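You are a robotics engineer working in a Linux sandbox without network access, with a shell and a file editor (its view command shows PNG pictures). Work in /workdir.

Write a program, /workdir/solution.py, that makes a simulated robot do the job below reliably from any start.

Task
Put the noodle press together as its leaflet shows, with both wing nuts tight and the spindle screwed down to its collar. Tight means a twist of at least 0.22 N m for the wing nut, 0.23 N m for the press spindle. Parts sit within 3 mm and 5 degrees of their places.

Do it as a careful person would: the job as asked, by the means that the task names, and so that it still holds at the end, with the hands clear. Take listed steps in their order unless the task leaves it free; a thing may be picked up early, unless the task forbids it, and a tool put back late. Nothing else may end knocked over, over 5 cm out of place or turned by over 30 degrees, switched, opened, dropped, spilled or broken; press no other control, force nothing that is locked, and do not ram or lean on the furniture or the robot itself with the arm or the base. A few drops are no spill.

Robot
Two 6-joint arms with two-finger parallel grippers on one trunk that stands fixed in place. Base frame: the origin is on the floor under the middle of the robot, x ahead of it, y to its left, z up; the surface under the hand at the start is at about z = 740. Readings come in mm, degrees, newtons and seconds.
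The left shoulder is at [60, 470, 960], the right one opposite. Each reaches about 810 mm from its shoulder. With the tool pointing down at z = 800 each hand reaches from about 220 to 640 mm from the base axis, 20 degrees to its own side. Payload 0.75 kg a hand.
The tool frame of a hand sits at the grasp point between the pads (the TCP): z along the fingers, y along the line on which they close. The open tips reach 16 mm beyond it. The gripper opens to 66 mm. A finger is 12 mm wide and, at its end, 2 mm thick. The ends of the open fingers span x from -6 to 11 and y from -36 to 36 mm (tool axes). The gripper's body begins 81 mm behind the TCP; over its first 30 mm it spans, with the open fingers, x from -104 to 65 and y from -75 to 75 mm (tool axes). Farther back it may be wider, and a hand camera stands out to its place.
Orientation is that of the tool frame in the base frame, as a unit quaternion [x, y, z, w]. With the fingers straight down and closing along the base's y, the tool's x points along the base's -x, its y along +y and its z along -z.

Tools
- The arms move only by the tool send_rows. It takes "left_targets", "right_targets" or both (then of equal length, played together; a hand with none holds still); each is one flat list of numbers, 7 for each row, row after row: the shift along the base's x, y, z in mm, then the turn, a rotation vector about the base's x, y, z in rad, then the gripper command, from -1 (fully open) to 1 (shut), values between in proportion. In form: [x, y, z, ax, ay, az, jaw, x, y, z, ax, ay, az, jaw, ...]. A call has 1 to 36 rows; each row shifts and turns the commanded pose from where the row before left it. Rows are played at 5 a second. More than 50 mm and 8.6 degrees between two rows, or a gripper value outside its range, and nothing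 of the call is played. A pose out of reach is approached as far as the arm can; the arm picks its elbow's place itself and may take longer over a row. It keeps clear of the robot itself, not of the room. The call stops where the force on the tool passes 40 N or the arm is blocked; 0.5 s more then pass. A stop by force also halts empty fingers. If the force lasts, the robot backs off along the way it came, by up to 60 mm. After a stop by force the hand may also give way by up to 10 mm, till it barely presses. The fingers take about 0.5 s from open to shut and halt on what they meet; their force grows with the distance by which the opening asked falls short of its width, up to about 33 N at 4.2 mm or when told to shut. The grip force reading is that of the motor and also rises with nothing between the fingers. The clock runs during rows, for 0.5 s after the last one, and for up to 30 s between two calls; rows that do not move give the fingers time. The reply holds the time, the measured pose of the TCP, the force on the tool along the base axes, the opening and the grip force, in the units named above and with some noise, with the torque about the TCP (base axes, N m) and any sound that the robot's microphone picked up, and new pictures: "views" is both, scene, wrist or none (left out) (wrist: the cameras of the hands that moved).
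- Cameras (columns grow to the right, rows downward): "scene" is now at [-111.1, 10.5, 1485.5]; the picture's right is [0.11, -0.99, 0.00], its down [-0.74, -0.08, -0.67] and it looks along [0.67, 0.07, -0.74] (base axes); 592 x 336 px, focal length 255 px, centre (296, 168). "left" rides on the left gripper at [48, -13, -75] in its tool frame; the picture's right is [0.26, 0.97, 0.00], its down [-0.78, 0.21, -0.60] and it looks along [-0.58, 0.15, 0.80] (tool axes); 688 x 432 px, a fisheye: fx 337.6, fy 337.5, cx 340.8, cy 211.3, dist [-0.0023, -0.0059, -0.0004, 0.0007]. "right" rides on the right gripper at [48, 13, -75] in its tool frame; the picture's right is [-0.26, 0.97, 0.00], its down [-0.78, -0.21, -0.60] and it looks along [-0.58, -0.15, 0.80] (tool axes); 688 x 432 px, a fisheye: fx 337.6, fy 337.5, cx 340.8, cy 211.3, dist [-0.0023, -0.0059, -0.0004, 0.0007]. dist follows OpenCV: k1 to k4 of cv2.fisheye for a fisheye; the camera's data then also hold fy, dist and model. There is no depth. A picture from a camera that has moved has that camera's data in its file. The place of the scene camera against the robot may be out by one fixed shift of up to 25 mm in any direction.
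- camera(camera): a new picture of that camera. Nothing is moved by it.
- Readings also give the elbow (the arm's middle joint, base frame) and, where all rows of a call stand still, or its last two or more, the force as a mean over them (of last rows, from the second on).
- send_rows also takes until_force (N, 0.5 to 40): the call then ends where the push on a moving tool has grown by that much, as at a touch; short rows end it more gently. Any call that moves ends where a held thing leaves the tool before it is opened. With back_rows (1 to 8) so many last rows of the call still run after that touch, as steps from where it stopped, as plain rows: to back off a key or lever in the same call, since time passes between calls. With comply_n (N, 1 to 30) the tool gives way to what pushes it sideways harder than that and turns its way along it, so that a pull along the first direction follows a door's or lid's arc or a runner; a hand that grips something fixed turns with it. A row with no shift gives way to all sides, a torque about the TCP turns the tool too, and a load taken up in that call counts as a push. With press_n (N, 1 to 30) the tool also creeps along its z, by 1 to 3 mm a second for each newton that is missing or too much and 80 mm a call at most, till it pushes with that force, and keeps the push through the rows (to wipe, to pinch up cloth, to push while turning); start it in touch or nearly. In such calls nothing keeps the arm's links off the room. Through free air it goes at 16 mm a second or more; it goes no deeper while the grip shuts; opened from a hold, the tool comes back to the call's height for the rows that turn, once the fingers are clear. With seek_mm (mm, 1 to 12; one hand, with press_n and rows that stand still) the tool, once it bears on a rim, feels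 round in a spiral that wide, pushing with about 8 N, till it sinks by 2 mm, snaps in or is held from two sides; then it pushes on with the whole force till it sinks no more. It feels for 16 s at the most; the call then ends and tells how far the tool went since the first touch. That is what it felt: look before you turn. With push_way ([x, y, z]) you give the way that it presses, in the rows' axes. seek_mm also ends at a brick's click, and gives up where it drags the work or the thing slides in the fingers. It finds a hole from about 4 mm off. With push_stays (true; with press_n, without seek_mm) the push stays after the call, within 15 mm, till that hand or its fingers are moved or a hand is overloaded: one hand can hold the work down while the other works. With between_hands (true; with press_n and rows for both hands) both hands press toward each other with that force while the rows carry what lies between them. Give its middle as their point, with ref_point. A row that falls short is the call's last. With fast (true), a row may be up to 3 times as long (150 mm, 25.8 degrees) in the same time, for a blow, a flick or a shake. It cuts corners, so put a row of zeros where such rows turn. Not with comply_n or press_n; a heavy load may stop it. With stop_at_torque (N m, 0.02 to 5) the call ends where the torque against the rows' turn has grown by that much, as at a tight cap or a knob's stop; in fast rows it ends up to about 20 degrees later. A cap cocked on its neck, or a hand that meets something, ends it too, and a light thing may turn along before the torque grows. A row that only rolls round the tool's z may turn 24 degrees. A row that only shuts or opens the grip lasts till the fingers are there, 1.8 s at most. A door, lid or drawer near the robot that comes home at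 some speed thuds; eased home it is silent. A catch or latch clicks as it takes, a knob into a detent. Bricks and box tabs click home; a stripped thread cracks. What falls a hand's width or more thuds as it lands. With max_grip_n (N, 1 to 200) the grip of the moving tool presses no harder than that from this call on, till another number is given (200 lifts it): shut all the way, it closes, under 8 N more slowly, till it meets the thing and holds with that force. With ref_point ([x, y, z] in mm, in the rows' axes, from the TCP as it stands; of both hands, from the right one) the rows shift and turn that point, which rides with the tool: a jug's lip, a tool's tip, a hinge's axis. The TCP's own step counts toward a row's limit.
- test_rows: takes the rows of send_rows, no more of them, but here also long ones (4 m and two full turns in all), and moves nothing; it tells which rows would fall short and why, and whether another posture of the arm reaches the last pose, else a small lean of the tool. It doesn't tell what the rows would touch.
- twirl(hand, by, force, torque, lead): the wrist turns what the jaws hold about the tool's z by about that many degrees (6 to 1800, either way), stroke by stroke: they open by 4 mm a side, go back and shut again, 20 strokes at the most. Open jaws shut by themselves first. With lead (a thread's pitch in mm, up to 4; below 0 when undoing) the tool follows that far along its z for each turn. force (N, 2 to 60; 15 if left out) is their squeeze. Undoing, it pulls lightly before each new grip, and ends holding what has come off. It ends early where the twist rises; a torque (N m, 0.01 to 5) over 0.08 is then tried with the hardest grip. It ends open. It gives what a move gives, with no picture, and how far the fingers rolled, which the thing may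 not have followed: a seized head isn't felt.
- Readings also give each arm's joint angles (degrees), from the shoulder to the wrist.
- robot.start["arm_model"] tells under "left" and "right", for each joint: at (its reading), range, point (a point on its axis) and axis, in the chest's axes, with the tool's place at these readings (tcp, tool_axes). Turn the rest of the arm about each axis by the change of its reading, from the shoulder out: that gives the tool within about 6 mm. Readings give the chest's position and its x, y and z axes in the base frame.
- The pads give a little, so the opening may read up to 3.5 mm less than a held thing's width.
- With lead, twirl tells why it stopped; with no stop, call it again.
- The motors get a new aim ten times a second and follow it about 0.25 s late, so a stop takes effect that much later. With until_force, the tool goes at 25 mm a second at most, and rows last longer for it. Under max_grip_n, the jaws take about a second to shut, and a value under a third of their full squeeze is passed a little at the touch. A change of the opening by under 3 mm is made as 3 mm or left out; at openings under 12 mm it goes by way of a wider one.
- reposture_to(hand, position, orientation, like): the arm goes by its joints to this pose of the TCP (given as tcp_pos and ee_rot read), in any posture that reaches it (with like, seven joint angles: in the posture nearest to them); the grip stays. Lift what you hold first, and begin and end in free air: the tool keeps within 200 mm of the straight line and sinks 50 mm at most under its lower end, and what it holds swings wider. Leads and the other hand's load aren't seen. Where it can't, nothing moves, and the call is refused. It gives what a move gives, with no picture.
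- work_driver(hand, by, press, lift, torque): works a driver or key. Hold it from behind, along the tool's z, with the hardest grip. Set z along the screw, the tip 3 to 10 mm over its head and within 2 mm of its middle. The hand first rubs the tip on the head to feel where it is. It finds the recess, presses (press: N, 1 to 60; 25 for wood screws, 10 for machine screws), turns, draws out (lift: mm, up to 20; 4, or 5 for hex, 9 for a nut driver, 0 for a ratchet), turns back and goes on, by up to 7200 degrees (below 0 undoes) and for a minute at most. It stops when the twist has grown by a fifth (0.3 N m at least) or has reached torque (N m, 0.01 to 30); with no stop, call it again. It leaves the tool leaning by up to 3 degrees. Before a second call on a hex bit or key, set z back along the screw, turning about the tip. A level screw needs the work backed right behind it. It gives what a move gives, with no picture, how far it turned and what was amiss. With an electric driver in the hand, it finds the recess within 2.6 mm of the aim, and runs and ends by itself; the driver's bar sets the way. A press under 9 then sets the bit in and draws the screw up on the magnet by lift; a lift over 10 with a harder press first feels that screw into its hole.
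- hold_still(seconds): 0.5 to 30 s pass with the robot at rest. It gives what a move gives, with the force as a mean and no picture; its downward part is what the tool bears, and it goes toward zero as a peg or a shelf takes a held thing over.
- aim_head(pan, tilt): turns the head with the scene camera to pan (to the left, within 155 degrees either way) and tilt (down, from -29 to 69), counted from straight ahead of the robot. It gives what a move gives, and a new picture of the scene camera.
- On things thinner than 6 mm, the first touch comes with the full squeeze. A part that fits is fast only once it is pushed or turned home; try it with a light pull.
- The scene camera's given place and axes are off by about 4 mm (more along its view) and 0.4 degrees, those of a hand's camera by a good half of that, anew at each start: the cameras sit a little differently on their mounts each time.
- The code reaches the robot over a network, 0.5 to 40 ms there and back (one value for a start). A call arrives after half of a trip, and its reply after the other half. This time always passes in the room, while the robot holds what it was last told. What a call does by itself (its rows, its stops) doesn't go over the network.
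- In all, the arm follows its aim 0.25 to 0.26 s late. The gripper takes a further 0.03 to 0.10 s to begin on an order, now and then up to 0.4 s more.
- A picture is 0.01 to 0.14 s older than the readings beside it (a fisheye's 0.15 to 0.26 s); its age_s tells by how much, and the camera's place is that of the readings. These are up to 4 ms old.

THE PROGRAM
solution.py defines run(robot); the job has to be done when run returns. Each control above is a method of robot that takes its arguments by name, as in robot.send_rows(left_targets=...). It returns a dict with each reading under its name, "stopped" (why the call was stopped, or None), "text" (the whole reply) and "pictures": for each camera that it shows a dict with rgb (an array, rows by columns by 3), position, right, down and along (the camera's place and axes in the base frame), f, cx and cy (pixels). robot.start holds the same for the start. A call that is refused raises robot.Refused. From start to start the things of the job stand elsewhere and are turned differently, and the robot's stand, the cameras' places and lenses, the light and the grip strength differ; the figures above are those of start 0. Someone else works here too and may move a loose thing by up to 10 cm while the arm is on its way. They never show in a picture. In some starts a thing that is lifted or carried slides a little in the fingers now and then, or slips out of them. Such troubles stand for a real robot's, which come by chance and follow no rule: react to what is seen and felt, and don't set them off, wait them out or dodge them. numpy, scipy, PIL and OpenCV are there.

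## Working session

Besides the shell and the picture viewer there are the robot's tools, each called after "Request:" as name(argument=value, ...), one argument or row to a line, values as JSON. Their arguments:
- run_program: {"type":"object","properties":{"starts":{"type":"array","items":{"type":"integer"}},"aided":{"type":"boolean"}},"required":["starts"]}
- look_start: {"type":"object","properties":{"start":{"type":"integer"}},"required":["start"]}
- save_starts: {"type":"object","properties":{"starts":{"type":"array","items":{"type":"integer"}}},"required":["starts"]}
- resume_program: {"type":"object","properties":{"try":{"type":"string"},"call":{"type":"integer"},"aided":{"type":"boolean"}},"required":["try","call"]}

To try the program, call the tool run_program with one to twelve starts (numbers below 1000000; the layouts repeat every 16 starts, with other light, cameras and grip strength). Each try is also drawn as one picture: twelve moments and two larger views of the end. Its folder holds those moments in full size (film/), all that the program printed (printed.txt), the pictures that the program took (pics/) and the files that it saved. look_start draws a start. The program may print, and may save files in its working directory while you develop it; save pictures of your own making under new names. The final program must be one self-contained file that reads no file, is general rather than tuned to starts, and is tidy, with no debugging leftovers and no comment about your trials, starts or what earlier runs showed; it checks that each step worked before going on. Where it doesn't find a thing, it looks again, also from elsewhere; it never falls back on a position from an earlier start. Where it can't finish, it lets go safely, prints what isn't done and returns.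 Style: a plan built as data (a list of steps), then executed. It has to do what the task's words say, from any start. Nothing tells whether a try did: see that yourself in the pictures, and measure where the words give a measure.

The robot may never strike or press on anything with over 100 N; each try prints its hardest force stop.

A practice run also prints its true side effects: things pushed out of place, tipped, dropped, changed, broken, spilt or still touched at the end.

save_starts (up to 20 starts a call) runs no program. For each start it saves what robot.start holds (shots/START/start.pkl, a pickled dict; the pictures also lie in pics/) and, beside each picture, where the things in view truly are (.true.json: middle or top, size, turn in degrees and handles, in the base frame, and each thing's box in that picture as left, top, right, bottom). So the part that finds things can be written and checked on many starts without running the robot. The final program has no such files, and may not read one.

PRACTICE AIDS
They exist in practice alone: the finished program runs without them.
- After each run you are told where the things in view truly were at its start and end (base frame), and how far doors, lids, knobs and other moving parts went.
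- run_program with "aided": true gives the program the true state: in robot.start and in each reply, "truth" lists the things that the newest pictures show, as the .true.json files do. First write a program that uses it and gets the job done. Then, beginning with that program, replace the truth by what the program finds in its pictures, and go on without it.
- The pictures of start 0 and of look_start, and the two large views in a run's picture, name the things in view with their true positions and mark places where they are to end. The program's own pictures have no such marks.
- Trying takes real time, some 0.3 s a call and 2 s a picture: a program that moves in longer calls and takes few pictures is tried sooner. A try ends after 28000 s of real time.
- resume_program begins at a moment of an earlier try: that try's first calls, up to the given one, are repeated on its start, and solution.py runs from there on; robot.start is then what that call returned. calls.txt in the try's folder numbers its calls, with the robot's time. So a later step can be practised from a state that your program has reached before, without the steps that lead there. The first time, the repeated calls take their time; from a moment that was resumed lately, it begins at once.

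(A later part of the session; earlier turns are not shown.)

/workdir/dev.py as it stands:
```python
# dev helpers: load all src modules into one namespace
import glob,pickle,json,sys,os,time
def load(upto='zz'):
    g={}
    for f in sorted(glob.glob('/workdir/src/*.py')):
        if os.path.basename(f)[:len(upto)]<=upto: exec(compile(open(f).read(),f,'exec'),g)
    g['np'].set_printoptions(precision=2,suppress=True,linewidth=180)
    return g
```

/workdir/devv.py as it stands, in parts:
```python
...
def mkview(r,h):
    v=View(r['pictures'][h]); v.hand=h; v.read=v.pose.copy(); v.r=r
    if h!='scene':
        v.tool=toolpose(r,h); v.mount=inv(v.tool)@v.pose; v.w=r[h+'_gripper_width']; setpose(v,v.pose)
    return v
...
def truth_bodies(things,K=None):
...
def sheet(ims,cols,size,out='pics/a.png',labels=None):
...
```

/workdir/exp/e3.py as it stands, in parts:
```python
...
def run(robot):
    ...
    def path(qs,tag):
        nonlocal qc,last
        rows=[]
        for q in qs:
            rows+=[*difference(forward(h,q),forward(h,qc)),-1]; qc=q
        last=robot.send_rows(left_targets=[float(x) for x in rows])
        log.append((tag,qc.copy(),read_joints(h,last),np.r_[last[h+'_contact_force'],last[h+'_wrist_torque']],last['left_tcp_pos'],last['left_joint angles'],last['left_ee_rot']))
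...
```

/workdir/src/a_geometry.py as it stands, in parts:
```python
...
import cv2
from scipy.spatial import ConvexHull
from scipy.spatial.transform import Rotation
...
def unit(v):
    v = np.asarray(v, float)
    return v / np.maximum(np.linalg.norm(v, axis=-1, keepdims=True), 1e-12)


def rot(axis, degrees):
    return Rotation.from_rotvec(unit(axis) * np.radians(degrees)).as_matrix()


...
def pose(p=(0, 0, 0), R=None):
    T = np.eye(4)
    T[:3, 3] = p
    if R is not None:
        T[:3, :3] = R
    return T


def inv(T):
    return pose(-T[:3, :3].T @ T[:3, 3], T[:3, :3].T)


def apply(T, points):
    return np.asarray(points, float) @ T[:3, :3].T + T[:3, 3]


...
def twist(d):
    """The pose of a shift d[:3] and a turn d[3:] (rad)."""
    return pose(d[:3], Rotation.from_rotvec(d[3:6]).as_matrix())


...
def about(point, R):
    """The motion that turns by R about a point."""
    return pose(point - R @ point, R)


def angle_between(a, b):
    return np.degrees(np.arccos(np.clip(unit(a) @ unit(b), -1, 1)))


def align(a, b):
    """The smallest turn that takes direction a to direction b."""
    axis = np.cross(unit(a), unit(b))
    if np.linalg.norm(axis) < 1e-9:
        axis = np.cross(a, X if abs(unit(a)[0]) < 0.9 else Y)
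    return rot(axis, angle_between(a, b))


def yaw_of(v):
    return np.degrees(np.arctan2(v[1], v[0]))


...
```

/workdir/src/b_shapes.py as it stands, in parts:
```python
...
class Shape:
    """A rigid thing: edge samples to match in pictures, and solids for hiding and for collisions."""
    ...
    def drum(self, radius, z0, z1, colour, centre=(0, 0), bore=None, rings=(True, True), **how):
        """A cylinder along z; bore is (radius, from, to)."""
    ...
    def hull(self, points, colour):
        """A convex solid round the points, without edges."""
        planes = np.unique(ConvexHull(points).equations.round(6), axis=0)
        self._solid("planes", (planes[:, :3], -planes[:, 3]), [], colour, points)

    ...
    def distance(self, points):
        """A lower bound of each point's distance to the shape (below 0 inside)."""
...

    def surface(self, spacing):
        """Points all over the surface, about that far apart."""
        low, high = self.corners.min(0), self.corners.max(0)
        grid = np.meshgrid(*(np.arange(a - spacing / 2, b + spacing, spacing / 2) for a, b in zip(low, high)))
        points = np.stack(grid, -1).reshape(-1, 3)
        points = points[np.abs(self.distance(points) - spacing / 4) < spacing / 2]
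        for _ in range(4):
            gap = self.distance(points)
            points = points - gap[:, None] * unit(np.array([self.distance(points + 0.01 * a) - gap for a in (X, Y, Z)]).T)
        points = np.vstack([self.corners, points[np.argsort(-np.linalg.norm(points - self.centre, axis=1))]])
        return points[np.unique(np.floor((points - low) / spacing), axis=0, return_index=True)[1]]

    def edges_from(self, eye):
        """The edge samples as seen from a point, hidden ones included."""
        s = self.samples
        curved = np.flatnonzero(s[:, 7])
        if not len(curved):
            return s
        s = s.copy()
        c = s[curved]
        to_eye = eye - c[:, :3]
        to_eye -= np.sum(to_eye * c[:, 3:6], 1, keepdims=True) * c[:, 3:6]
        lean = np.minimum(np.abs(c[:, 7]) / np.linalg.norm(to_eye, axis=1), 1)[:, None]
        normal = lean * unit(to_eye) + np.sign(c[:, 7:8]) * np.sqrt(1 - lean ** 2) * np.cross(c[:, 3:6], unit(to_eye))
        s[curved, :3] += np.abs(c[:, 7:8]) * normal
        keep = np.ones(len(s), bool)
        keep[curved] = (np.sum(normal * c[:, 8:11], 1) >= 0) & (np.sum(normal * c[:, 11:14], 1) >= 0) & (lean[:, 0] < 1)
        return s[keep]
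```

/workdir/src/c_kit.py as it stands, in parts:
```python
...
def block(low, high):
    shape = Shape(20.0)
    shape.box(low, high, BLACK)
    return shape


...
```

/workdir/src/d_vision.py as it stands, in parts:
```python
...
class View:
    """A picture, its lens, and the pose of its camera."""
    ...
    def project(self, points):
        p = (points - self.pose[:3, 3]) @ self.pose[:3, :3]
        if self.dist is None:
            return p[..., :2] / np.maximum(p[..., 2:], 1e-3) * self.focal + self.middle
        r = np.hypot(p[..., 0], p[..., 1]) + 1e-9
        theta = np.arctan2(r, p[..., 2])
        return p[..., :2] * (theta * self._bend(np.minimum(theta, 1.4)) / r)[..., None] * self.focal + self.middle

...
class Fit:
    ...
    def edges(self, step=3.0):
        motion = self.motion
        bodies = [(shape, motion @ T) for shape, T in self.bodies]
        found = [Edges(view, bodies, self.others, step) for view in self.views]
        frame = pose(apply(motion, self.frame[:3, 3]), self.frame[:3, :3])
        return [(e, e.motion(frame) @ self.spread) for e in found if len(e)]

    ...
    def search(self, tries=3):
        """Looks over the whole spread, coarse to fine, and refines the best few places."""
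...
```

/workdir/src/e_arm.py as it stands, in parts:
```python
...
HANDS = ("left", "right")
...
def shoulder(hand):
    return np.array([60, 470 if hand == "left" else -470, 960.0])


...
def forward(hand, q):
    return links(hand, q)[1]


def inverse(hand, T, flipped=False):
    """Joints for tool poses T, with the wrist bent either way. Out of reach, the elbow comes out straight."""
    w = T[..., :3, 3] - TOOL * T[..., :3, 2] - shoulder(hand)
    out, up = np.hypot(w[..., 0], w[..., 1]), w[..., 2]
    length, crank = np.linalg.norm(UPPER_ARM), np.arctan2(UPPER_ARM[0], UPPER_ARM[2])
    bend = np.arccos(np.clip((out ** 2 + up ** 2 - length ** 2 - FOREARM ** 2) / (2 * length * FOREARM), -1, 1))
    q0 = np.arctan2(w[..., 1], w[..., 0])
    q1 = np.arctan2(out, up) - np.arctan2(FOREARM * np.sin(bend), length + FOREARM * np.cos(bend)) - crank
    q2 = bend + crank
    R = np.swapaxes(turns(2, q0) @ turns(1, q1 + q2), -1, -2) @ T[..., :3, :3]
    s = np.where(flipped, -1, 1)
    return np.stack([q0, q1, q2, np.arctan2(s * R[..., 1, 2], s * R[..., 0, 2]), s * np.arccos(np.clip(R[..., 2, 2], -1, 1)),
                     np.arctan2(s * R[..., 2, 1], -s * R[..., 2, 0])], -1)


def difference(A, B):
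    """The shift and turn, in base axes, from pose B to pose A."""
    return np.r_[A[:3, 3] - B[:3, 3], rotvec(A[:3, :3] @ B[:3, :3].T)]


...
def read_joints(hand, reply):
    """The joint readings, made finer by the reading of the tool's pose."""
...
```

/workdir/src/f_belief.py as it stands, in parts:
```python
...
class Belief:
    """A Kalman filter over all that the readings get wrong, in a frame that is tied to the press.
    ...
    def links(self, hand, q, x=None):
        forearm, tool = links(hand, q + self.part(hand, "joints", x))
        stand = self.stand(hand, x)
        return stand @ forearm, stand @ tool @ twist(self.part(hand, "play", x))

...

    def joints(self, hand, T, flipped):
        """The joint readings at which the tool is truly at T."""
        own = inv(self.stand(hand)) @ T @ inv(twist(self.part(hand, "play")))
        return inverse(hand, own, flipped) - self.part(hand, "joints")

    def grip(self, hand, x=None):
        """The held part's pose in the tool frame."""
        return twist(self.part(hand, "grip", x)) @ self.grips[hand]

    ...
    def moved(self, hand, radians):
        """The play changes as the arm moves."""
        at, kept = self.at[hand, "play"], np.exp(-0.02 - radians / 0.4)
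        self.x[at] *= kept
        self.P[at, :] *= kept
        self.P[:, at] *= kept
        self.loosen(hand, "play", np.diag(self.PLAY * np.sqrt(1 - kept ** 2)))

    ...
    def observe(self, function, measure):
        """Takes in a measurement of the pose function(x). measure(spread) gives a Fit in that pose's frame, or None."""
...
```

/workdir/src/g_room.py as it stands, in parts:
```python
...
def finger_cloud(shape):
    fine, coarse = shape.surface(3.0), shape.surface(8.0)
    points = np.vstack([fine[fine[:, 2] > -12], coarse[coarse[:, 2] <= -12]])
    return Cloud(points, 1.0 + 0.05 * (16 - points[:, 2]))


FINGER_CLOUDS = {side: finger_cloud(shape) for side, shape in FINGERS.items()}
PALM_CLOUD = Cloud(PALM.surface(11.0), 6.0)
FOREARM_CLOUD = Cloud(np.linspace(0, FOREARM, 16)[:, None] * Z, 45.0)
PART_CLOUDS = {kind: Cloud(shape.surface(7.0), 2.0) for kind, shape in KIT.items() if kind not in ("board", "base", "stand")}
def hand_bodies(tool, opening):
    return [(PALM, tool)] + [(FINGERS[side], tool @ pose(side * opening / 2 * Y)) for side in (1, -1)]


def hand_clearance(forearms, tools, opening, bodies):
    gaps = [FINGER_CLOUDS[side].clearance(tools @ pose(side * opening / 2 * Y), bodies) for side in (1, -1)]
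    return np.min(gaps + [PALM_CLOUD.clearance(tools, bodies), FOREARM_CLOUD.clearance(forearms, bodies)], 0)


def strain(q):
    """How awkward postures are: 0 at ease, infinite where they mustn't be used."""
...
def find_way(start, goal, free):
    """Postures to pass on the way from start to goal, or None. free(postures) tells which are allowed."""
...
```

```bash
cd /workdir && cat > src/h_rig.py <<'E'


# -------------------------------------------------------- the robot, as a rig
FULL_OPENING = 66.0


class Setback(Exception):
    """Something didn't go as planned; the step may be tried again."""


class Arm:
    """An arm's readings, and what it was last told.

    Friction leaves each joint short of its command by its play; side (-1 to 1) is where in the play it stands.
    aim is where the joints would be if nothing held the hand back.
    """
    PLAY = np.radians([0.33, 0.65, 0.35, 0.35, 0.25, 0.45])

    def __init__(self, hand, reply):
        self.hand = hand
        self.q = self.aim = read_joints(hand, reply)
        self.side = np.zeros(6)
        self.opening = self.width = reply[hand + "_gripper_width"]
        self.held = None

    def rows(self, path):
        """Rows that take the joints along a path of postures, with the play taken up ahead of time."""
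        rows = []
        for q in path:
            before = forward(self.hand, self.aim + self.PLAY * self.side)
            moves = np.abs(q - self.aim) * LEVERS > 0.12
            self.side, self.aim = np.where(moves, np.sign(q - self.aim), self.side), np.where(moves, q, self.aim)
            step = difference(forward(self.hand, self.aim + self.PLAY * self.side), before)
            rows.append([*step, 1 - 2 * self.opening / FULL_OPENING])
        return rows


def eased(length, step):
    """Shares of a way that start and end slowly and are at most one step apart."""
    n = int(np.ceil(length / step)) + 2 * (length > 0.5 * step) + (length == 0)
    speeds = np.minimum(np.minimum(np.arange(1, n + 1), np.arange(n, 0, -1) ** 1.5), 3)
    return np.cumsum(speeds) / speeds.sum()


def between(A, B, shares):
    """Poses on the straight way from A to B."""
    d = difference(B, A)
    return np.array([pose(A[:3, 3] + s * d[:3], Rotation.from_rotvec(s * d[3:]).as_matrix() @ A[:3, :3]) for s in shares])


class Rig:
    """Moves the arms, takes pictures, and keeps what is believed about the robot and the things around it."""

    def __init__(self, robot):
        self.robot, self.reply = robot, robot.start
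        self.arms = {hand: Arm(hand, robot.start) for hand in HANDS}
        self.belief = None
        self.things = {}  # name: (shape, pose) of all that is at rest
        self.keep_out = []  # (shape, pose) of spaces that the arms stay out of
        self.landmarks = []  # names of the things that pictures are located by

    def call(self, name, **arguments):
        self.reply = getattr(self.robot, name)(**arguments)
        for hand, arm in self.arms.items():
            q, arm.width = read_joints(hand, self.reply), self.reply[hand + "_gripper_width"]
            if self.belief and np.abs(q - arm.q).max() > 1e-3:
                self.belief.moved(hand, np.linalg.norm(q - arm.q))
            arm.q = q
        return self.reply

    # Where things are.
    def tool(self, hand, x=None):
        return self.belief.tool(hand, self.arms[hand].q, x)

    def carried(self, hand, x=None):
        return self.tool(hand, x) @ self.belief.grip(hand, x)

    def arm_bodies(self, hand):
        arm = self.arms[hand]
        forearm, tool = self.belief.links(hand, arm.q)
        upper = pose(shoulder(hand), align(Z, forearm[:3, 3] - shoulder(hand)))
        return hand_bodies(tool, arm.width) + [(LINK, forearm), (LINK, upper)]

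    def held_bodies(self, hands=HANDS):
        return [(KIT[kind_of(self.arms[hand].held)], self.carried(hand)) for hand in hands if self.arms[hand].held]

    def obstacles(self, but=()):
        return self.keep_out + [body for name, body in self.things.items() if name not in but]

    def clearance(self, hand, q, opening=None, but=()):
        """The room that an arm, with what it holds, has in each of these postures."""
        arm, bodies = self.arms[hand], self.obstacles(but) + self.arm_bodies(other(hand)) + self.held_bodies([other(hand)])
        forearms, tools = self.belief.links(hand, q)
        room = hand_clearance(forearms, tools, arm.width if opening is None else opening, bodies)
        if arm.held:
            room = np.minimum(room, PART_CLOUDS[kind_of(arm.held)].clearance(tools @ self.belief.grip(hand), bodies))
        return room

    # Moving.
    def play(self, hand, path, still=1, touching=False, **options):
        """Sends an arm along a path. True if it wasn't stopped. With touching, a lag is put down to contact."""
        arm = self.arms[hand]
        short = len(path) and np.linalg.norm((path[-1] - arm.aim) * LEVERS) < 25
        rows = arm.rows([*path] + [path[-1] if len(path) else arm.aim] * still)
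        for part in np.array_split(rows, (len(rows) + 35) // 36):
            reply = self.call("send_rows", **{hand + "_targets": part.ravel().tolist()}, **options)
            if reply["stopped"] or "out of reach" in reply["text"]:
                arm.aim, arm.side = arm.q, np.zeros(6)
                return False
        if not touching and len(path):
            if short:
                arm.side = np.clip(arm.side + (arm.aim - arm.q) / arm.PLAY, -1, 1)
            arm.aim = arm.q
        return True

    def travel(self, hand, goal, speed=40.0):
        """Takes an arm to a posture, round all that is in the way."""
        arm = self.arms[hand]
        ends = np.array([arm.aim, goal])
        room_at_ends = np.minimum(self.clearance(hand, ends), ROOMY) - 0.5

        def free(q):
            away = np.linalg.norm((q[:, None] - ends) * LEVERS, axis=2)
            needed = np.minimum((room_at_ends + 0.1 * away).min(1), ROOMY - 1)
            return (self.clearance(hand, q) > needed) & (np.isfinite(strain(q)) | (away.min(1) < 60))

        way = find_way(arm.aim, goal, free)
        if way is None:
            raise Setback("no free way for the %s arm" % hand)
        path = []
        for a, b in zip(way, way[1:]):
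            tools = forward(hand, np.linspace(a, b, 11))
            steps = np.array([difference(B, A) for A, B in zip(tools, tools[1:])])
            length = 10 * max(np.linalg.norm(steps[:, :3], axis=1).max(), 380 * np.linalg.norm(steps[:, 3:], axis=1).max())
            path += [a + s * (b - a) for s in eased(length, speed)]
        if not self.play(hand, path):
            raise Setback("the %s arm was stopped on its way" % hand)

    def line(self, hand, goal, speed=15.0):
        """The path that takes the tool straight to a pose."""
        start = self.belief.tool(hand, self.arms[hand].aim)
        d = difference(goal, start)
        length = max(np.linalg.norm(d[:3]), 200 * np.linalg.norm(d[3:]))
        return self.belief.joints(hand, between(start, goal, eased(length, speed)))

    def glide(self, hand, goal, speed=15.0, **options):
        return self.play(hand, self.line(hand, goal, speed), **options)

    def settle(self, hand, goal, within=0.6, tries=4):
        """Corrects the tool's pose in free air till it is that near the goal."""
        for _ in range(tries):
            d = difference(goal, self.tool(hand))
            if np.linalg.norm(d[:3]) < within and np.linalg.norm(d[3:]) < within / 100:
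                break
            self.glide(hand, goal, 6.0)

    def fingers(self, hand, opening, **options):
        self.arms[hand].opening = float(np.clip(opening, 0, FULL_OPENING))
        self.play(hand, [], still=3, **options)

    # Looking.
    def picture(self, camera, reply=None):
        """A view whose camera(x) gives its camera's pose for a state x of the belief."""
        reply = reply or self.call("camera", camera=camera)
        view, belief = View(reply["pictures"][camera]), self.belief
        view.owner = camera
        if camera == "scene":
            read = view.pose
            view.camera = lambda x: read @ twist(belief.part(camera, "mount", x))
        else:
            q = self.arms[camera].q
            mount = inv(forward(camera, q)) @ view.pose
            view.camera = lambda x: belief.tool(camera, q, x) @ mount @ twist(belief.part(camera, "mount", x))
        return self.place(view)

    def place(self, view):
        view.pose = view.camera(self.belief.x)
        view.blockers = [(shape, T, 2.5) for hand in HANDS for shape, T in self.arm_bodies(hand)
                         if hand != view.owner or shape in FINGERS.values()]
        return view

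    def locate(self, view):
        """Corrects the belief by the landmarks in a view. Gives the fit, or None if they didn't show."""
        bodies = [self.things[name] for name in self.landmarks]
        others = [body for name, body in self.things.items() if name not in self.landmarks] + self.held_bodies()
        frame = self.things["base"][1] @ pose(100 * Z)

        def measure(spread):
            fit = Fit([view], bodies, frame, spread, others).search()
            return fit if fit.support > 25 and fit.share > 0.3 else None

        fit = self.belief.observe(lambda x: inv(view.camera(x)) @ frame, measure)
        self.place(view)
        return fit

    def watch(self, view, hand):
        """Corrects the belief by what a view shows of the part in a hand."""
        def measure(spread):
            fit = Fit([view], self.held_bodies([hand]), self.carried(hand), spread, list(self.things.values())).search()
            return fit if fit.support > 10 and fit.share > 0.25 else None

        fit = self.belief.observe(lambda x: inv(view.camera(x)) @ self.carried(hand, x), measure)
        self.place(view)
        return fit

    def look(self, camera):
        """Takes a picture, and corrects the belief by all that it shows."""
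        view = self.picture(camera)
        view.located = self.locate(view)
        view.watched = {hand: self.watch(view, hand) for hand in HANDS if self.arms[hand].held}
        return view

    def match(self, view, shape, guess, spread, but=()):
        """Fits a shape near a guess; spread is in base axes, about the shape's middle."""
        frame = pose(apply(guess, shape.centre))
        doubt = self.belief.doubt(lambda x: inv(view.camera(x)) @ frame)
        spread = np.linalg.cholesky(doubt + spread @ spread.T + 1e-10 * np.eye(6))
        others = [body for name, body in self.things.items() if name not in but] + self.held_bodies()
        return Fit([view], [(shape, guess)], frame, spread, others).search()


def other(hand):
    return HANDS[1 - HANDS.index(hand)]


def kind_of(name):
    return name.split()[0]
E
python3 - <<'E'
s=open('/workdir/src/f_belief.py').read()
s=s.replace("def joints(self, hand, T, flipped):","def joints(self, hand, T):").replace("inverse(hand, own, flipped)","inverse(hand, own)")
open('/workdir/src/f_belief.py','w').write(s)
s=open('/workdir/src/e_arm.py').read()
s=s.replace("def inverse(hand, T, flipped=False):\n    \"\"\"Joints for tool poses T, with the wrist bent either way.","def inverse(hand, T):\n    \"\"\"Joints for tool poses T, with the wrist bent forward.")
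s=s.replace('''    s = np.where(flipped, -1, 1)
    return np.stack([q0, q1, q2, np.arctan2(s * R[..., 1, 2], s * R[..., 0, 2]), s * np.arccos(np.clip(R[..., 2, 2], -1, 1)),
                     np.arctan2(s * R[..., 2, 1], -s * R[..., 2, 0])], -1)''','''    return np.stack([q0, q1, q2, np.arctan2(R[..., 1, 2], R[..., 0, 2]), np.arccos(np.clip(R[..., 2, 2], -1, 1)),
                     np.arctan2(R[..., 2, 1], -R[..., 2, 0])], -1)''')
open('/workdir/src/e_arm.py','w').write(s)
E
cat > src/i_grasps.py <<'E'


# -------------------------------------------------------------------- grasps
PAD = np.array([3.5, 0, 8.0])  # the middle of a finger's end, in the tool frame


def spins(count):
    return np.array([pose(R=rot(Z, 360 * k / count)) for k in range(count)])


class Handling:
    """How a kind of part can be held. The fingers always close along its x.

    points: the (y, z) that the pads may take; leans: the tool's angles from the part's axis;
    turns: how often the part is alike in a full turn; drop: how far it is lowered into its place.
    """

    def __init__(self, width, points, leans, turns, drop, two_ended=False, rests=()):
        self.width, self.drop = width, drop
        self.opening = min(width + 16, FULL_OPENING)
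        self.likes = spins(turns)
        if two_ended:
            self.likes = np.vstack([self.likes, self.likes @ about(np.array([0, 0, two_ended / 2]), rot(X, 180))])
        self.rests = [np.eye(4), *rests]
        self.grasps, self.costs = [], []
        for y, z, cost in points:
            for lean in sorted({sign * lean for lean in leans for sign in (1, -1)}):
                self.grasps.append(pose((0, y, z), rot(X, lean) @ np.c_[Y, X, -Z]) @ pose(-PAD))
                self.costs.append(cost + 0.3 * (lean / 60) ** 2)
        self.grasps, self.costs = np.array(self.grasps), np.array(self.costs)


def lying(radius, middle):
    return pose(radius * Z, rot(X, 90)) @ pose(-middle * Z)


HANDLING = {
    "cradle": Handling(62, [(y, 12, (y / 50) ** 2) for y in range(-80, 81, 10)], range(0, 56, 5), 2, 160),
    "die": Handling(58, [(0, 20, 0), (0, 18, 0)], range(0, 71, 10), 24, 22),
    "barrel": Handling(48.8, [(0, 63, 0), (0, 50, 0.1)], range(0, 91, 10), 24, 30, 75, [lying(24.4, 37.5)]),
    "piston": Handling(41, [(0, 53, 0)], range(0, 91, 10), 24, 50, rests=[lying(20.5, 29)]),
    "sleeve": Handling(21.4, [(0, 78, 0), (0, 60, 0.2)], range(0, 91, 10), 24, 145, 90, [lying(10.7, 45)]),
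    "bar": Handling(32, [(y, 12, (y / 50) ** 2) for y in range(-45, 46, 15)], range(0, 56, 5), 2, 40),
    "nut": Handling(40, [(y, 16, 0.2 * abs(y)) for y in (-3, 0, 3)], range(0, 126, 5), 2, 20, rests=[lying(9, 11)]),
    "spindle": Handling(16, [(y, 73, abs(y) / 50) for y in (-15, 0, 15)], range(0, 56, 10), 2, 45),
}


def ease(rig, hand, kind, parts, grasps, rises, bodies, opening):
    """What it costs to hold parts at these poses by these grasps, and at some heights above them (parts x grasps)."""
    tools = (parts[:, None] @ grasps).reshape(-1, 4, 4)
    cost = np.where(tools[:, 2, 2] < -0.1, 0.0, np.inf)
    postures = []
    for rise in rises:
        postures.append(rig.belief.joints(hand, pose(rise * Z) @ tools))
        cost = np.maximum(cost, strain(postures[-1]) + np.where(np.abs(postures[-1] - postures[0]).max(1) < 1.2, 0, np.inf))
    room = np.full(len(tools), ROOMY)
    for q in postures:
        ok = np.flatnonzero(np.isfinite(cost) & (room > 0))
        if len(ok):
            room[ok] = np.minimum(room[ok], hand_clearance(*rig.belief.links(hand, q[ok]), opening, bodies))
    cost = np.where(room > 0, cost + 0.6 * np.exp(-np.maximum(room, 0) / 3), np.inf)
    return cost.reshape(len(parts), len(grasps))


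def clear_of_palm(kind):
    """Which grasps keep the part itself away from the gripper's body."""
    return PALM_CLOUD.clearance(HANDLING[kind].grasps, [(KIT[kind], np.eye(4))]) > 0


class Carry:
    """A way to move a part: with this hand, taking it as if it stood at start, by this grasp, to end."""

    def __init__(self, cost, hand, start, grasp, end, final):
        self.cost, self.hand, self.start, self.grasp, self.end, self.final = cost, hand, start, grasp, end, final


def plan_carry(rig, name, start, ends, spots, lift=30.0, shunned=()):
    """The best way to bring a part to one of the ends or, failing that, to a spot from which it can be brought there."""
    kind = kind_of(name)
    how, bodies = HANDLING[kind], rig.obstacles(but=[name])
    usable = clear_of_palm(kind)
    grasps, own_cost = how.grasps[usable], how.costs[usable]
    starts = start @ how.likes
    taking = {hand: ease(rig, hand, kind, starts, grasps, (0, lift / 2, lift), bodies, how.opening) for hand in HANDS}
    heights = np.linspace(0, how.drop, 2 + int(how.drop / 30))
    putting = {hand: ease(rig, hand, kind, ends, grasps, heights, bodies, how.opening - 6) for hand in HANDS}
    plans = []
    for hand in HANDS:
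        cost = taking[hand].min(0) + putting[hand].min(0) + own_cost
        k = cost.argmin()
        plans.append(Carry(cost[k], hand, starts[taking[hand][:, k].argmin()], grasps[k], ends[putting[hand][:, k].argmin()], True))
    best = min(plans, key=lambda plan: plan.cost)
    if best.cost < STOP_OVER:
        return best
    flats = spins(24)
    for spot in spots:
        for rest in how.rests:
            rests = pose(spot) @ flats @ rest
            alike = (rests[:, None] @ how.likes).reshape(-1, 4, 4)
            same, which = np.unique(alike.round(2).reshape(len(alike), -1) + 0.0, axis=0, return_index=True, return_inverse=True)[1:]
            there = {hand: ease(rig, hand, kind, alike[same], grasps, (0, 30), bodies, how.opening)[which.ravel()]
                     .reshape(len(rests), len(how.likes), -1) for hand in HANDS}
            onward = np.min([(there[hand] + putting[hand].min(0) + own_cost).min((1, 2)) for hand in HANDS], 0)
            onward = np.minimum(onward, 4 * STOP_OVER + np.min([there[hand].min((1, 2)) for hand in HANDS], 0))
            for hand in HANDS:
                cost = there[hand] + taking[hand].min(0) + own_cost + onward[:, None, None] + STOP_OVER
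                r, s, k = np.unravel_index(cost.argmin(), cost.shape)
                plans.append(Carry(cost[r, s, k], hand, starts[taking[hand][:, k].argmin()], grasps[k], rests[r] @ how.likes[s], False))
    best = min(plans, key=lambda plan: plan.cost)
    if not np.isfinite(best.cost):
        raise Setback("no way to take the " + name)
    return best


STOP_OVER = 2.5  # the cost of setting a part down on the way
E
cat > src/j_layout.py <<'E'


# ---------------------------------------------------------------- the bench
BOARD_TOP, TABLE_TOP = 752.0, 740.0
ROD = 70.0
SEATS = {  # where each part ends, from the middle of the base's underside
    "cradle": (0, 0, 64), "die": (0, 0, 70), "barrel": (0, 0, 78.5), "piston": (0, 0, 78.5),
    "sleeve left": (0, ROD, 78), "sleeve right": (0, -ROD, 78), "bar": (0, 0, 168),
    "nut left": (0, ROD, 184), "nut right": (0, -ROD, 184), "spindle": (0, 0, 148)}


def keep_out_zones(base):
    """The table, the robot's own deck and arm mounts, and what lies beyond the board's far and left edges."""
    leaflet, heap = Shape(), Shape()
    leaflet.hull(np.array([(x, y, z) for y in (-300, 340) for x, z in ((185, -12), (400, -12), (250, 260), (400, 260))]), WHITE)
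    heap.drum(95, -12, 135, RED, (167, 530))
    zones = [(block((-300, -1200, 640), (1200, 1200, TABLE_TOP)), np.eye(4)), (block((-300, -620, 640), (180, 620, 840)), np.eye(4)),
             (leaflet, base), (heap, base)]
    return zones + [(block((-75, -75, -130), (75, 75, 50)), pose(shoulder(hand))) for hand in HANDS]


def free_spots(rig, name, count=3):
    """Places on the board, within easy reach of both hands, with the most room around them."""
    base = rig.things["base"][1]
    grid = apply(base, [(x, y, 0) for x in range(-140, 141, 20) for y in range(-340, 341, 20)])
    bodies = rig.keep_out[1:] + [body for key, body in rig.things.items() if key not in (name, "board")]
    room = np.min([shape.distance(apply(inv(T), grid + lift * Z)) for shape, T in bodies for lift in (5, 15)], 0)
    size = KIT[kind_of(name)].radius
    far = np.max([np.linalg.norm(grid - shoulder(hand), axis=1) for hand in HANDS], 0)
    score = np.minimum(room - size, 50) - 0.3 * np.maximum(far - 580, 0) - 1000 * (room < size + 15)
    spots = []
    for _ in range(count):
        spots.append(grid[score.argmax()])
        score = score - 1000 * (np.linalg.norm(grid - spots[-1], axis=1) < 90)
    return spots
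E
cat > tplan.py <<'E'
from devv import *
import json,sys
def all_truth(s):
    seen={}
    for c in ['scene','left','right']:
        for t in json.load(open(f'shots/{s}/pics/000_{c}.true.json'))['things']: seen[(t['name'],tuple(t.get('centre',[])))]=t
    return list(seen.values())
def named(things):
    B=truth_bodies(things); out={}
    for k,b in B.items():
        n=k.strip("'")
        if n in('sleeve','nut'): continue
        out[n]=b
    for n in('sleeve','nut'):
        L=sorted([b for k,b in B.items() if k.strip("'")==n],key=lambda b:-b[1][1,3])
        for side,b in zip(('left','right'),L): out[n+' '+side]=b
    return out
class Fake:
    def __init__(s,st): s.start=st
def mkrig(s):
    rig=Rig(Fake(pickle.load(open(f'shots/{s}/start.pkl','rb')))); rig.belief=Belief(np.eye(6)*1e-9)
    rig.things=named(all_truth(s)); base=rig.things['base'][1]; rig.things['stand']=(KIT['stand'],base@pose((70,-255,0)))
    rig.keep_out=keep_out_zones(base); return rig
def tell(p):
    G=p.grasp; a,b=p.start@G,p.end@G; pt=apply(G,PAD)
    return '%s %.1f%s y%.0f z%.0f lean %.0f | take tilt %.0f az %.0f put tilt %.0f az %.0f'%(p.hand[0],p.cost,'' if p.final else ' VIA %s'%p.end[:3,3].round(),pt[1],pt[2],np.degrees(np.arctan2(G[1,2],-G[2,2])),angle_between(a[:3,2],-Z),yaw_of(-a[:3,2]),angle_between(b[:3,2],-Z),yaw_of(-b[:3,2]))
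if __name__=='__main__':
  for s in map(int,sys.argv[1:]):
    rig=mkrig(s); base=rig.things['base'][1]; print('--',s,base[:2,3])
    for name,seat in SEATS.items():
        if name not in rig.things: rig.things[name]=(KIT[kind_of(name)],base@pose(seat)); continue
        kind=kind_of(name); ends=base@pose(seat)@spins(2 if kind in('cradle','bar') else 24)
        if kind=='piston': ends=pose(30*Z)@ends
        if kind=='nut': ends=pose(22*Z)@ends
        if kind=='spindle': ends=pose(30*Z)@ends
        for hop in range(4):
            t=time.time()
            try: p=plan_carry(rig,name,rig.things[name][1],ends,free_spots(rig,name),lift={'sleeve':70,'spindle':45}.get(kind,30))
            except Setback as e: print('  ',name,'FAIL'); break
            print('  ',name,tell(p),'%.1fs'%(time.time()-t)); rig.things[name]=(KIT[kind],p.end)
            if p.final: break
        rig.things[name]=(KIT[kind],base@pose(seat))
E
python3 tplan.py 8 13 6 1
```

```text
-- 8 [ 407. -110.]
   cradle r 2.3 y50 z12 lean -55 | take tilt 55 az -90 put tilt 55 az -90 0.3s
   die l 2.1 y0 z20 lean -40 | take tilt 40 az -175 put tilt 40 az 165 0.1s
   barrel l 0.4 y0 z63 lean -50 | take tilt 50 az -171 put tilt 50 az 165 0.2s
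   piston l 0.8 y0 z53 lean -50 | take tilt 50 az -165 put tilt 50 az 150 0.1s
   sleeve left r 0.1 y0 z78 lean 20 | take tilt 20 az -105 put tilt 20 az -165 0.2s
   sleeve right r 0.0 y0 z78 lean 0 | take tilt 0 az -180 put tilt 0 az -180 0.3s
   bar l 0.6 y0 z12 lean 45 | take tilt 45 az 90 put tilt 45 az 90 0.1s
   nut left r 5.3 VIA [267. -41. 761.] y-3 z16 lean 90 | take tilt 0 az -52 put tilt 0 az 180 3.4s
   nut left l 1.0 y-3 z16 lean 35 | take tilt 55 az 90 put tilt 35 az 90 0.1s
   nut right r 1.6 y-3 z16 lean 80 | take tilt 10 az -145 put tilt 80 az -90 0.1s
   spindle r 0.0 y0 z73 lean -10 | take tilt 10 az 180 put tilt 10 az 165 0.0s
-- 13 [507.  90.]
   cradle l 1.2 y10 z12 lean 20 | take tilt 20 az -90 put tilt 20 az 90 0.2s
   die l 0.5 y0 z20 lean -30 | take tilt 30 az 124 put tilt 30 az 180 0.1s
   barrel l 0.1 y0 z63 lean 10 | take tilt 10 az 89 put tilt 10 az 105 0.1s
   piston l 0.6 y0 z53 lean -20 | take tilt 20 az 138 put tilt 20 az 180 0.1s
   sleeve left r 2.7 VIA [367.  50. 752.] y0 z78 lean 30 | take tilt 30 az -180 put tilt 30 az -90 3.7s
   sleeve left l 0.1 y0 z78 lean 20 | take tilt 20 az 60 put tilt 20 az 180 0.3s
   sleeve right r 0.2 y0 z78 lean 50 | take tilt 50 az 165 put tilt 50 az -105 0.2s
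   bar l 0.4 y0 z12 lean 20 | take tilt 20 az -90 put tilt 20 az 90 0.1s
   nut left r 2.4 y-3 z16 lean 70 | take tilt 20 az -145 put tilt 70 az -135 0.1s
   spindle r 1.0 y15 z73 lean -50 | take tilt 50 az 180 put tilt 50 az -135 0.0s
-- 6 [507. -60.]
   cradle l 2.3 y50 z12 lean -50 | take tilt 50 az 90 put tilt 50 az 90 0.2s
   die l 3.2 VIA [367.   0. 752.] y0 z20 lean 30 | take tilt 30 az 176 put tilt 30 az 75 0.4s
   die r 0.5 y0 z20 lean -30 | take tilt 30 az -165 put tilt 30 az 180 0.2s
   barrel l 0.4 y0 z63 lean -50 | take tilt 50 az -160 put tilt 50 az 165 0.1s
   piston l 0.8 y0 z53 lean -50 | take tilt 50 az 120 put tilt 50 az 150 0.1s
   sleeve left r 0.2 y0 z78 lean 50 | take tilt 50 az 165 put tilt 50 az -165 0.2s
   sleeve right r 0.1 y0 z78 lean -20 | take tilt 20 az 120 put tilt 20 az -135 0.2s
   bar l 0.8 y15 z12 lean -55 | take tilt 55 az 90 put tilt 55 az 90 0.1s
   nut left FAIL
   spindle r 0.3 y0 z73 lean -30 | take tilt 30 az 180 put tilt 30 az -135 0.0s
-- 1 [357.  90.]
   cradle FAIL
   die l 0.2 y0 z20 lean 0 | take tilt 0 az -180 put tilt 0 az -180 0.2s
   barrel l 0.3 y0 z63 lean 50 | take tilt 40 az -96 put tilt 50 az 180 0.2s
   piston l 0.6 y0 z53 lean 0 | take tilt 0 az -180 put tilt 0 az -180 0.1s
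   sleeve left l 0.4 y0 z78 lean 40 | take tilt 40 az 150 put tilt 40 az 45 0.4s
   sleeve right r 0.1 y0 z78 lean 30 | take tilt 30 az -180 put tilt 30 az -75 0.4s
   bar l 0.2 y0 z12 lean 0 | take tilt 0 az -180 put tilt 0 az -180 0.1s
   nut left r 1.4 y-3 z16 lean 80 | take tilt 10 az 0 put tilt 80 az -150 0.2s
   nut right r 5.5 VIA [254. -59. 761.] y-3 z16 lean 95 | take tilt 5 az -149 put tilt 5 az 105 4.0s
   nut right r 1.1 y-3 z16 lean 35 | take tilt 55 az -75 put tilt 35 az -90 0.2s
   spindle r 0.2 y0 z73 lean 40 | take tilt 40 az 180 put tilt 40 az -90 0.1s
```

```bash
cd /workdir && python3 - <<'E'
s=open('src/b_shapes.py').read()
i=s.index('    def surface'); j=s.index('    def edges_from')
s=s[:i]+'''    def surface(self, reach):
        """Points on the surface, so that none of it is farther than about reach from one of them."""
        low, high = self.corners.min(0), self.corners.max(0)
        grid = np.meshgrid(*(np.arange(a - reach, b + reach, reach / 2.5) for a, b in zip(low, high)))
        points = np.stack(grid, -1).reshape(-1, 3)
        points = points[np.abs(self.distance(points) - reach / 4) < reach / 4]
        for _ in range(4):
            gap = self.distance(points)
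            points = points - gap[:, None] * unit(np.array([self.distance(points + 0.01 * a) - gap for a in (X, Y, Z)]).T)
        points = np.vstack([self.corners, points[np.argsort(-np.linalg.norm(points - self.centre, axis=1))]])
        tree, covered, chosen = cKDTree(points), np.zeros(len(points), bool), []
        for k, point in enumerate(points):
            if not covered[k] or k < len(self.corners):
                chosen.append(point)
                covered[tree.query_ball_point(point, reach)] = True
        return np.array(chosen)

'''+s[j:]
open('src/b_shapes.py','w').write(s)
s=open('src/a_geometry.py').read().replace("import ConvexHull","import ConvexHull, cKDTree"); open('src/a_geometry.py','w').write(s)
s=open('src/g_room.py').read().replace("shape.surface(3.0), shape.surface(8.0)","shape.surface(3.0), shape.surface(6.0)").replace("PALM.surface(11.0)","PALM.surface(8.0)"); open('src/g_room.py','w').write(s)
E
python3 - <<'E'
import time;t=time.time()
from devv import *
print(time.time()-t,[c.groups.shape for c in (FINGER_CLOUDS[1],PALM_CLOUD,*PART_CLOUDS.values())])
E
python3 tplan.py 0 1 2 3 4 5 6 7 8 9 10 11 12 13 14 15 > plan.txt; grep -E "^--|cradle|FAIL|VIA" plan.txt
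```

```text
0.8087258338928223 [(16, 20, 4), (64, 13, 4), (8, 15, 4), (8, 13, 4), (32, 14, 4), (16, 17, 4), (8, 15, 4), (16, 14, 4), (8, 18, 4), (2, 20, 4)]
-- 0 [457.  40.]
   cradle l 2.4 y60 z12 lean -55 | take tilt 55 az -107 put tilt 55 az 90 0.2s
-- 1 [357.  90.]
   cradle FAIL
   nut right r 5.8 VIA [254. -59. 761.] y-3 z16 lean 100 | take tilt 10 az -149 put tilt 10 az 105 3.7s
-- 2 [457.  40.]
   cradle l 2.6 y-70 z12 lean 45 | take tilt 45 az 90 put tilt 45 az 90 3.9s
   nut left FAIL
-- 3 [407. -10.]
   cradle l 2.7 y60 z12 lean -55 | take tilt 55 az 70 put tilt 55 az 90 4.0s
   nut left FAIL
-- 4 [407.  40.]
   cradle l 2.3 y-70 z12 lean 45 | take tilt 45 az 71 put tilt 45 az 90 0.2s
   nut right r 5.3 VIA [264.  -9. 761.] y-3 z16 lean 90 | take tilt 0 az -121 put tilt 0 az 15 3.5s
-- 5 [ 407. -110.]
   cradle r 2.4 y60 z12 lean -55 | take tilt 55 az -90 put tilt 55 az -90 0.3s
   nut left FAIL
-- 6 [507. -60.]
   cradle l 2.4 y60 z12 lean -55 | take tilt 55 az 90 put tilt 55 az 90 0.2s
   die l 3.2 VIA [367.   0. 752.] y0 z20 lean 30 | take tilt 30 az 176 put tilt 30 az 75 0.3s
   nut left FAIL
-- 7 [507. -10.]
   cradle l 2.3 y60 z12 lean -55 | take tilt 55 az 90 put tilt 55 az 90 0.2s
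   nut left FAIL
-- 8 [ 407. -110.]
   cradle r 2.4 y60 z12 lean -55 | take tilt 55 az -90 put tilt 55 az -90 0.3s
   nut left r 5.3 VIA [267. -41. 761.] y-3 z16 lean 90 | take tilt 0 az -52 put tilt 0 az 180 3.4s
-- 9 [457. -60.]
   cradle l 2.6 y-70 z12 lean 45 | take tilt 45 az 90 put tilt 45 az 90 3.9s
-- 10 [507. -60.]
   cradle l 2.1 y60 z12 lean -55 | take tilt 55 az 89 put tilt 55 az 90 0.2s
   die FAIL
-- 11 [457.  90.]
   cradle l 2.5 y60 z12 lean -55 | take tilt 55 az -85 put tilt 55 az 90 0.2s
   sleeve left r 2.6 VIA [317.  50. 752.] y0 z78 lean -20 | take tilt 20 az -105 put tilt 20 az -165 4.7s
   nut left FAIL
   nut right r 5.6 VIA [314. -99. 761.] y-3 z16 lean 100 | take tilt 10 az -94 put tilt 10 az 105 3.0s
-- 12 [407. -10.]
   cradle r 3.2 y60 z12 lean -55 | take tilt 55 az -90 put tilt 55 az -90 4.9s
-- 13 [507.  90.]
   cradle l 2.3 y60 z12 lean -55 | take tilt 55 az 90 put tilt 55 az 90 0.2s
   sleeve left r 2.7 VIA [367.  50. 752.] y0 z78 lean 30 | take tilt 30 az -180 put tilt 30 az -90 3.3s
-- 14 [507. -10.]
   cradle l 2.1 y60 z12 lean -55 | take tilt 55 az 95 put tilt 55 az 90 0.2s
   nut right FAIL
-- 15 [407.  40.]
   cradle l 2.6 y-70 z12 lean 45 | take tilt 45 az 81 put tilt 45 az 90 3.4s
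   nut right FAIL
```

```bash
cd /workdir && cat > t6.py <<'E'
from devv import *
ims=[]
for s,h in ((8,'left'),(3,'right')):
    r=pickle.load(open(f'shots/{s}/start.pkl','rb')); v=mkview(r,h); print(v.mount[:3,3],v.w)
    im=(np.clip(np.asarray(r['pictures'][h]['rgb'],float)/110,0,1)**0.7*255).astype('uint8')[...,::-1]; im=cv2.resize(im,None,fx=3,fy=3,interpolation=cv2.INTER_CUBIC)
    for sd in(1,-1):
        P=np.array([(-19,0,-50),(-2,0,16),(9,0,16),(20,0,-39),(9,0,16),(9,2,16),(20,23,-39),(9,2,16),(-2,2,16),(-19,22,-50)],float)*(1,sd,1)+sd*Y*v.w/2
        for a,b in zip(P,P[1:]):
            for p in v.project(apply(v.tool,np.linspace(a,b,12))): cv2.circle(im,tuple(int(x) for x in (p+.5)*3),2,(0,255,0),-1)
    ims.append(im[300:1296,300:1800][::-1,::-1])
sheet(ims,1,(1200,800))
E
python3 t6.py
```

```text
[ 47.58 -12.38 -74.86] 66.0
[ 48.84  12.37 -76.08] 65.9
```

View /workdir/pics/a.png

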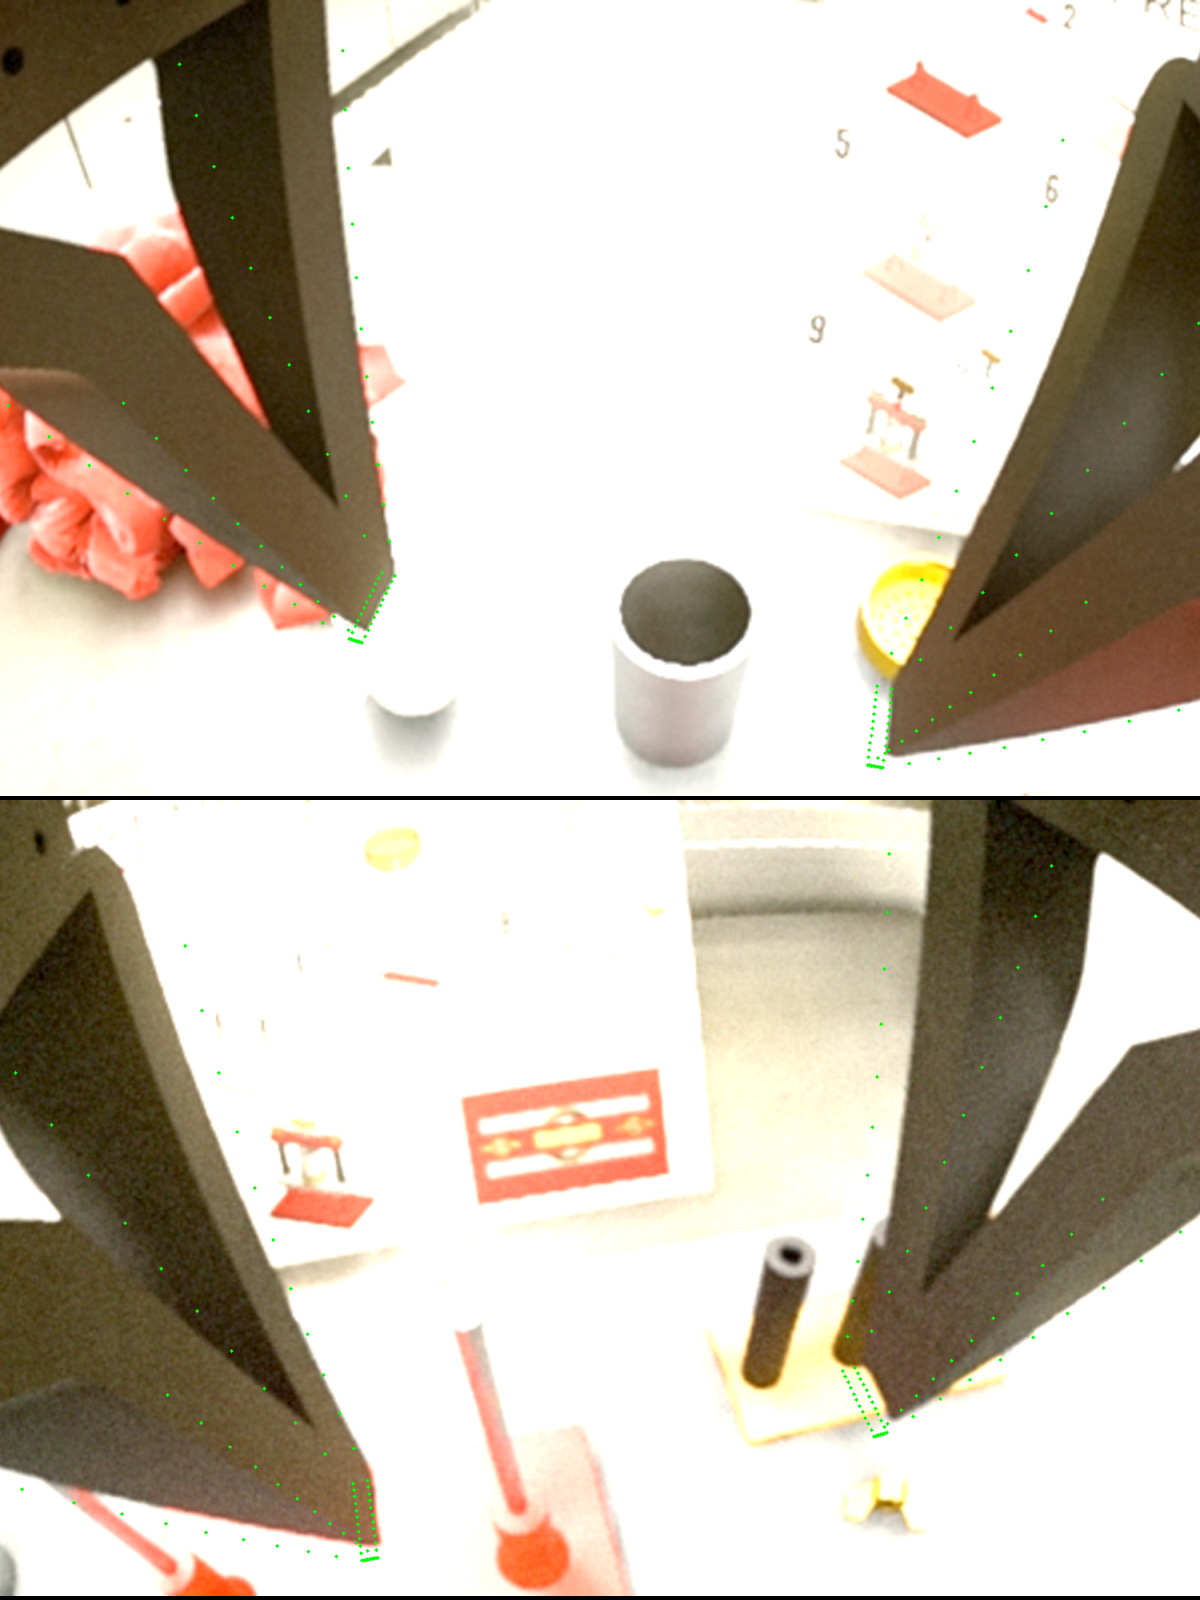

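```bash
cd /workdir && cat > exp/e4.py <<'E'
import pickle,os
def run(robot):
    log=[]
    try: print('can read', os.listdir('/workdir/src'), os.getcwd(), os.cpu_count())
    except Exception as e: print('no read',e)
    for w in (44,22,6):
        j=1-2*w/66
        r=robot.send_rows(left_targets=[0,0,0,0,0,0,j]*4,right_targets=[0,0,0,0,0,0,j]*4,views='wrist'); log.append(r)
        print(w,r['left_gripper_width'],r['right_gripper_width'],r['left_grasp_force'])
    r=robot.send_rows(left_targets=[0,0,0,0,0,0,1]*4,right_targets=[0,0,0,0,0,0,1]*4)
    print(r['left_gripper_width'],r['right_gripper_width'],r['left_grasp_force'],r['right_grasp_force'])
    pickle.dump(log,open('log.pkl','wb'))
E
cp exp/e4.py solution.py
```

```text
(no output)
```

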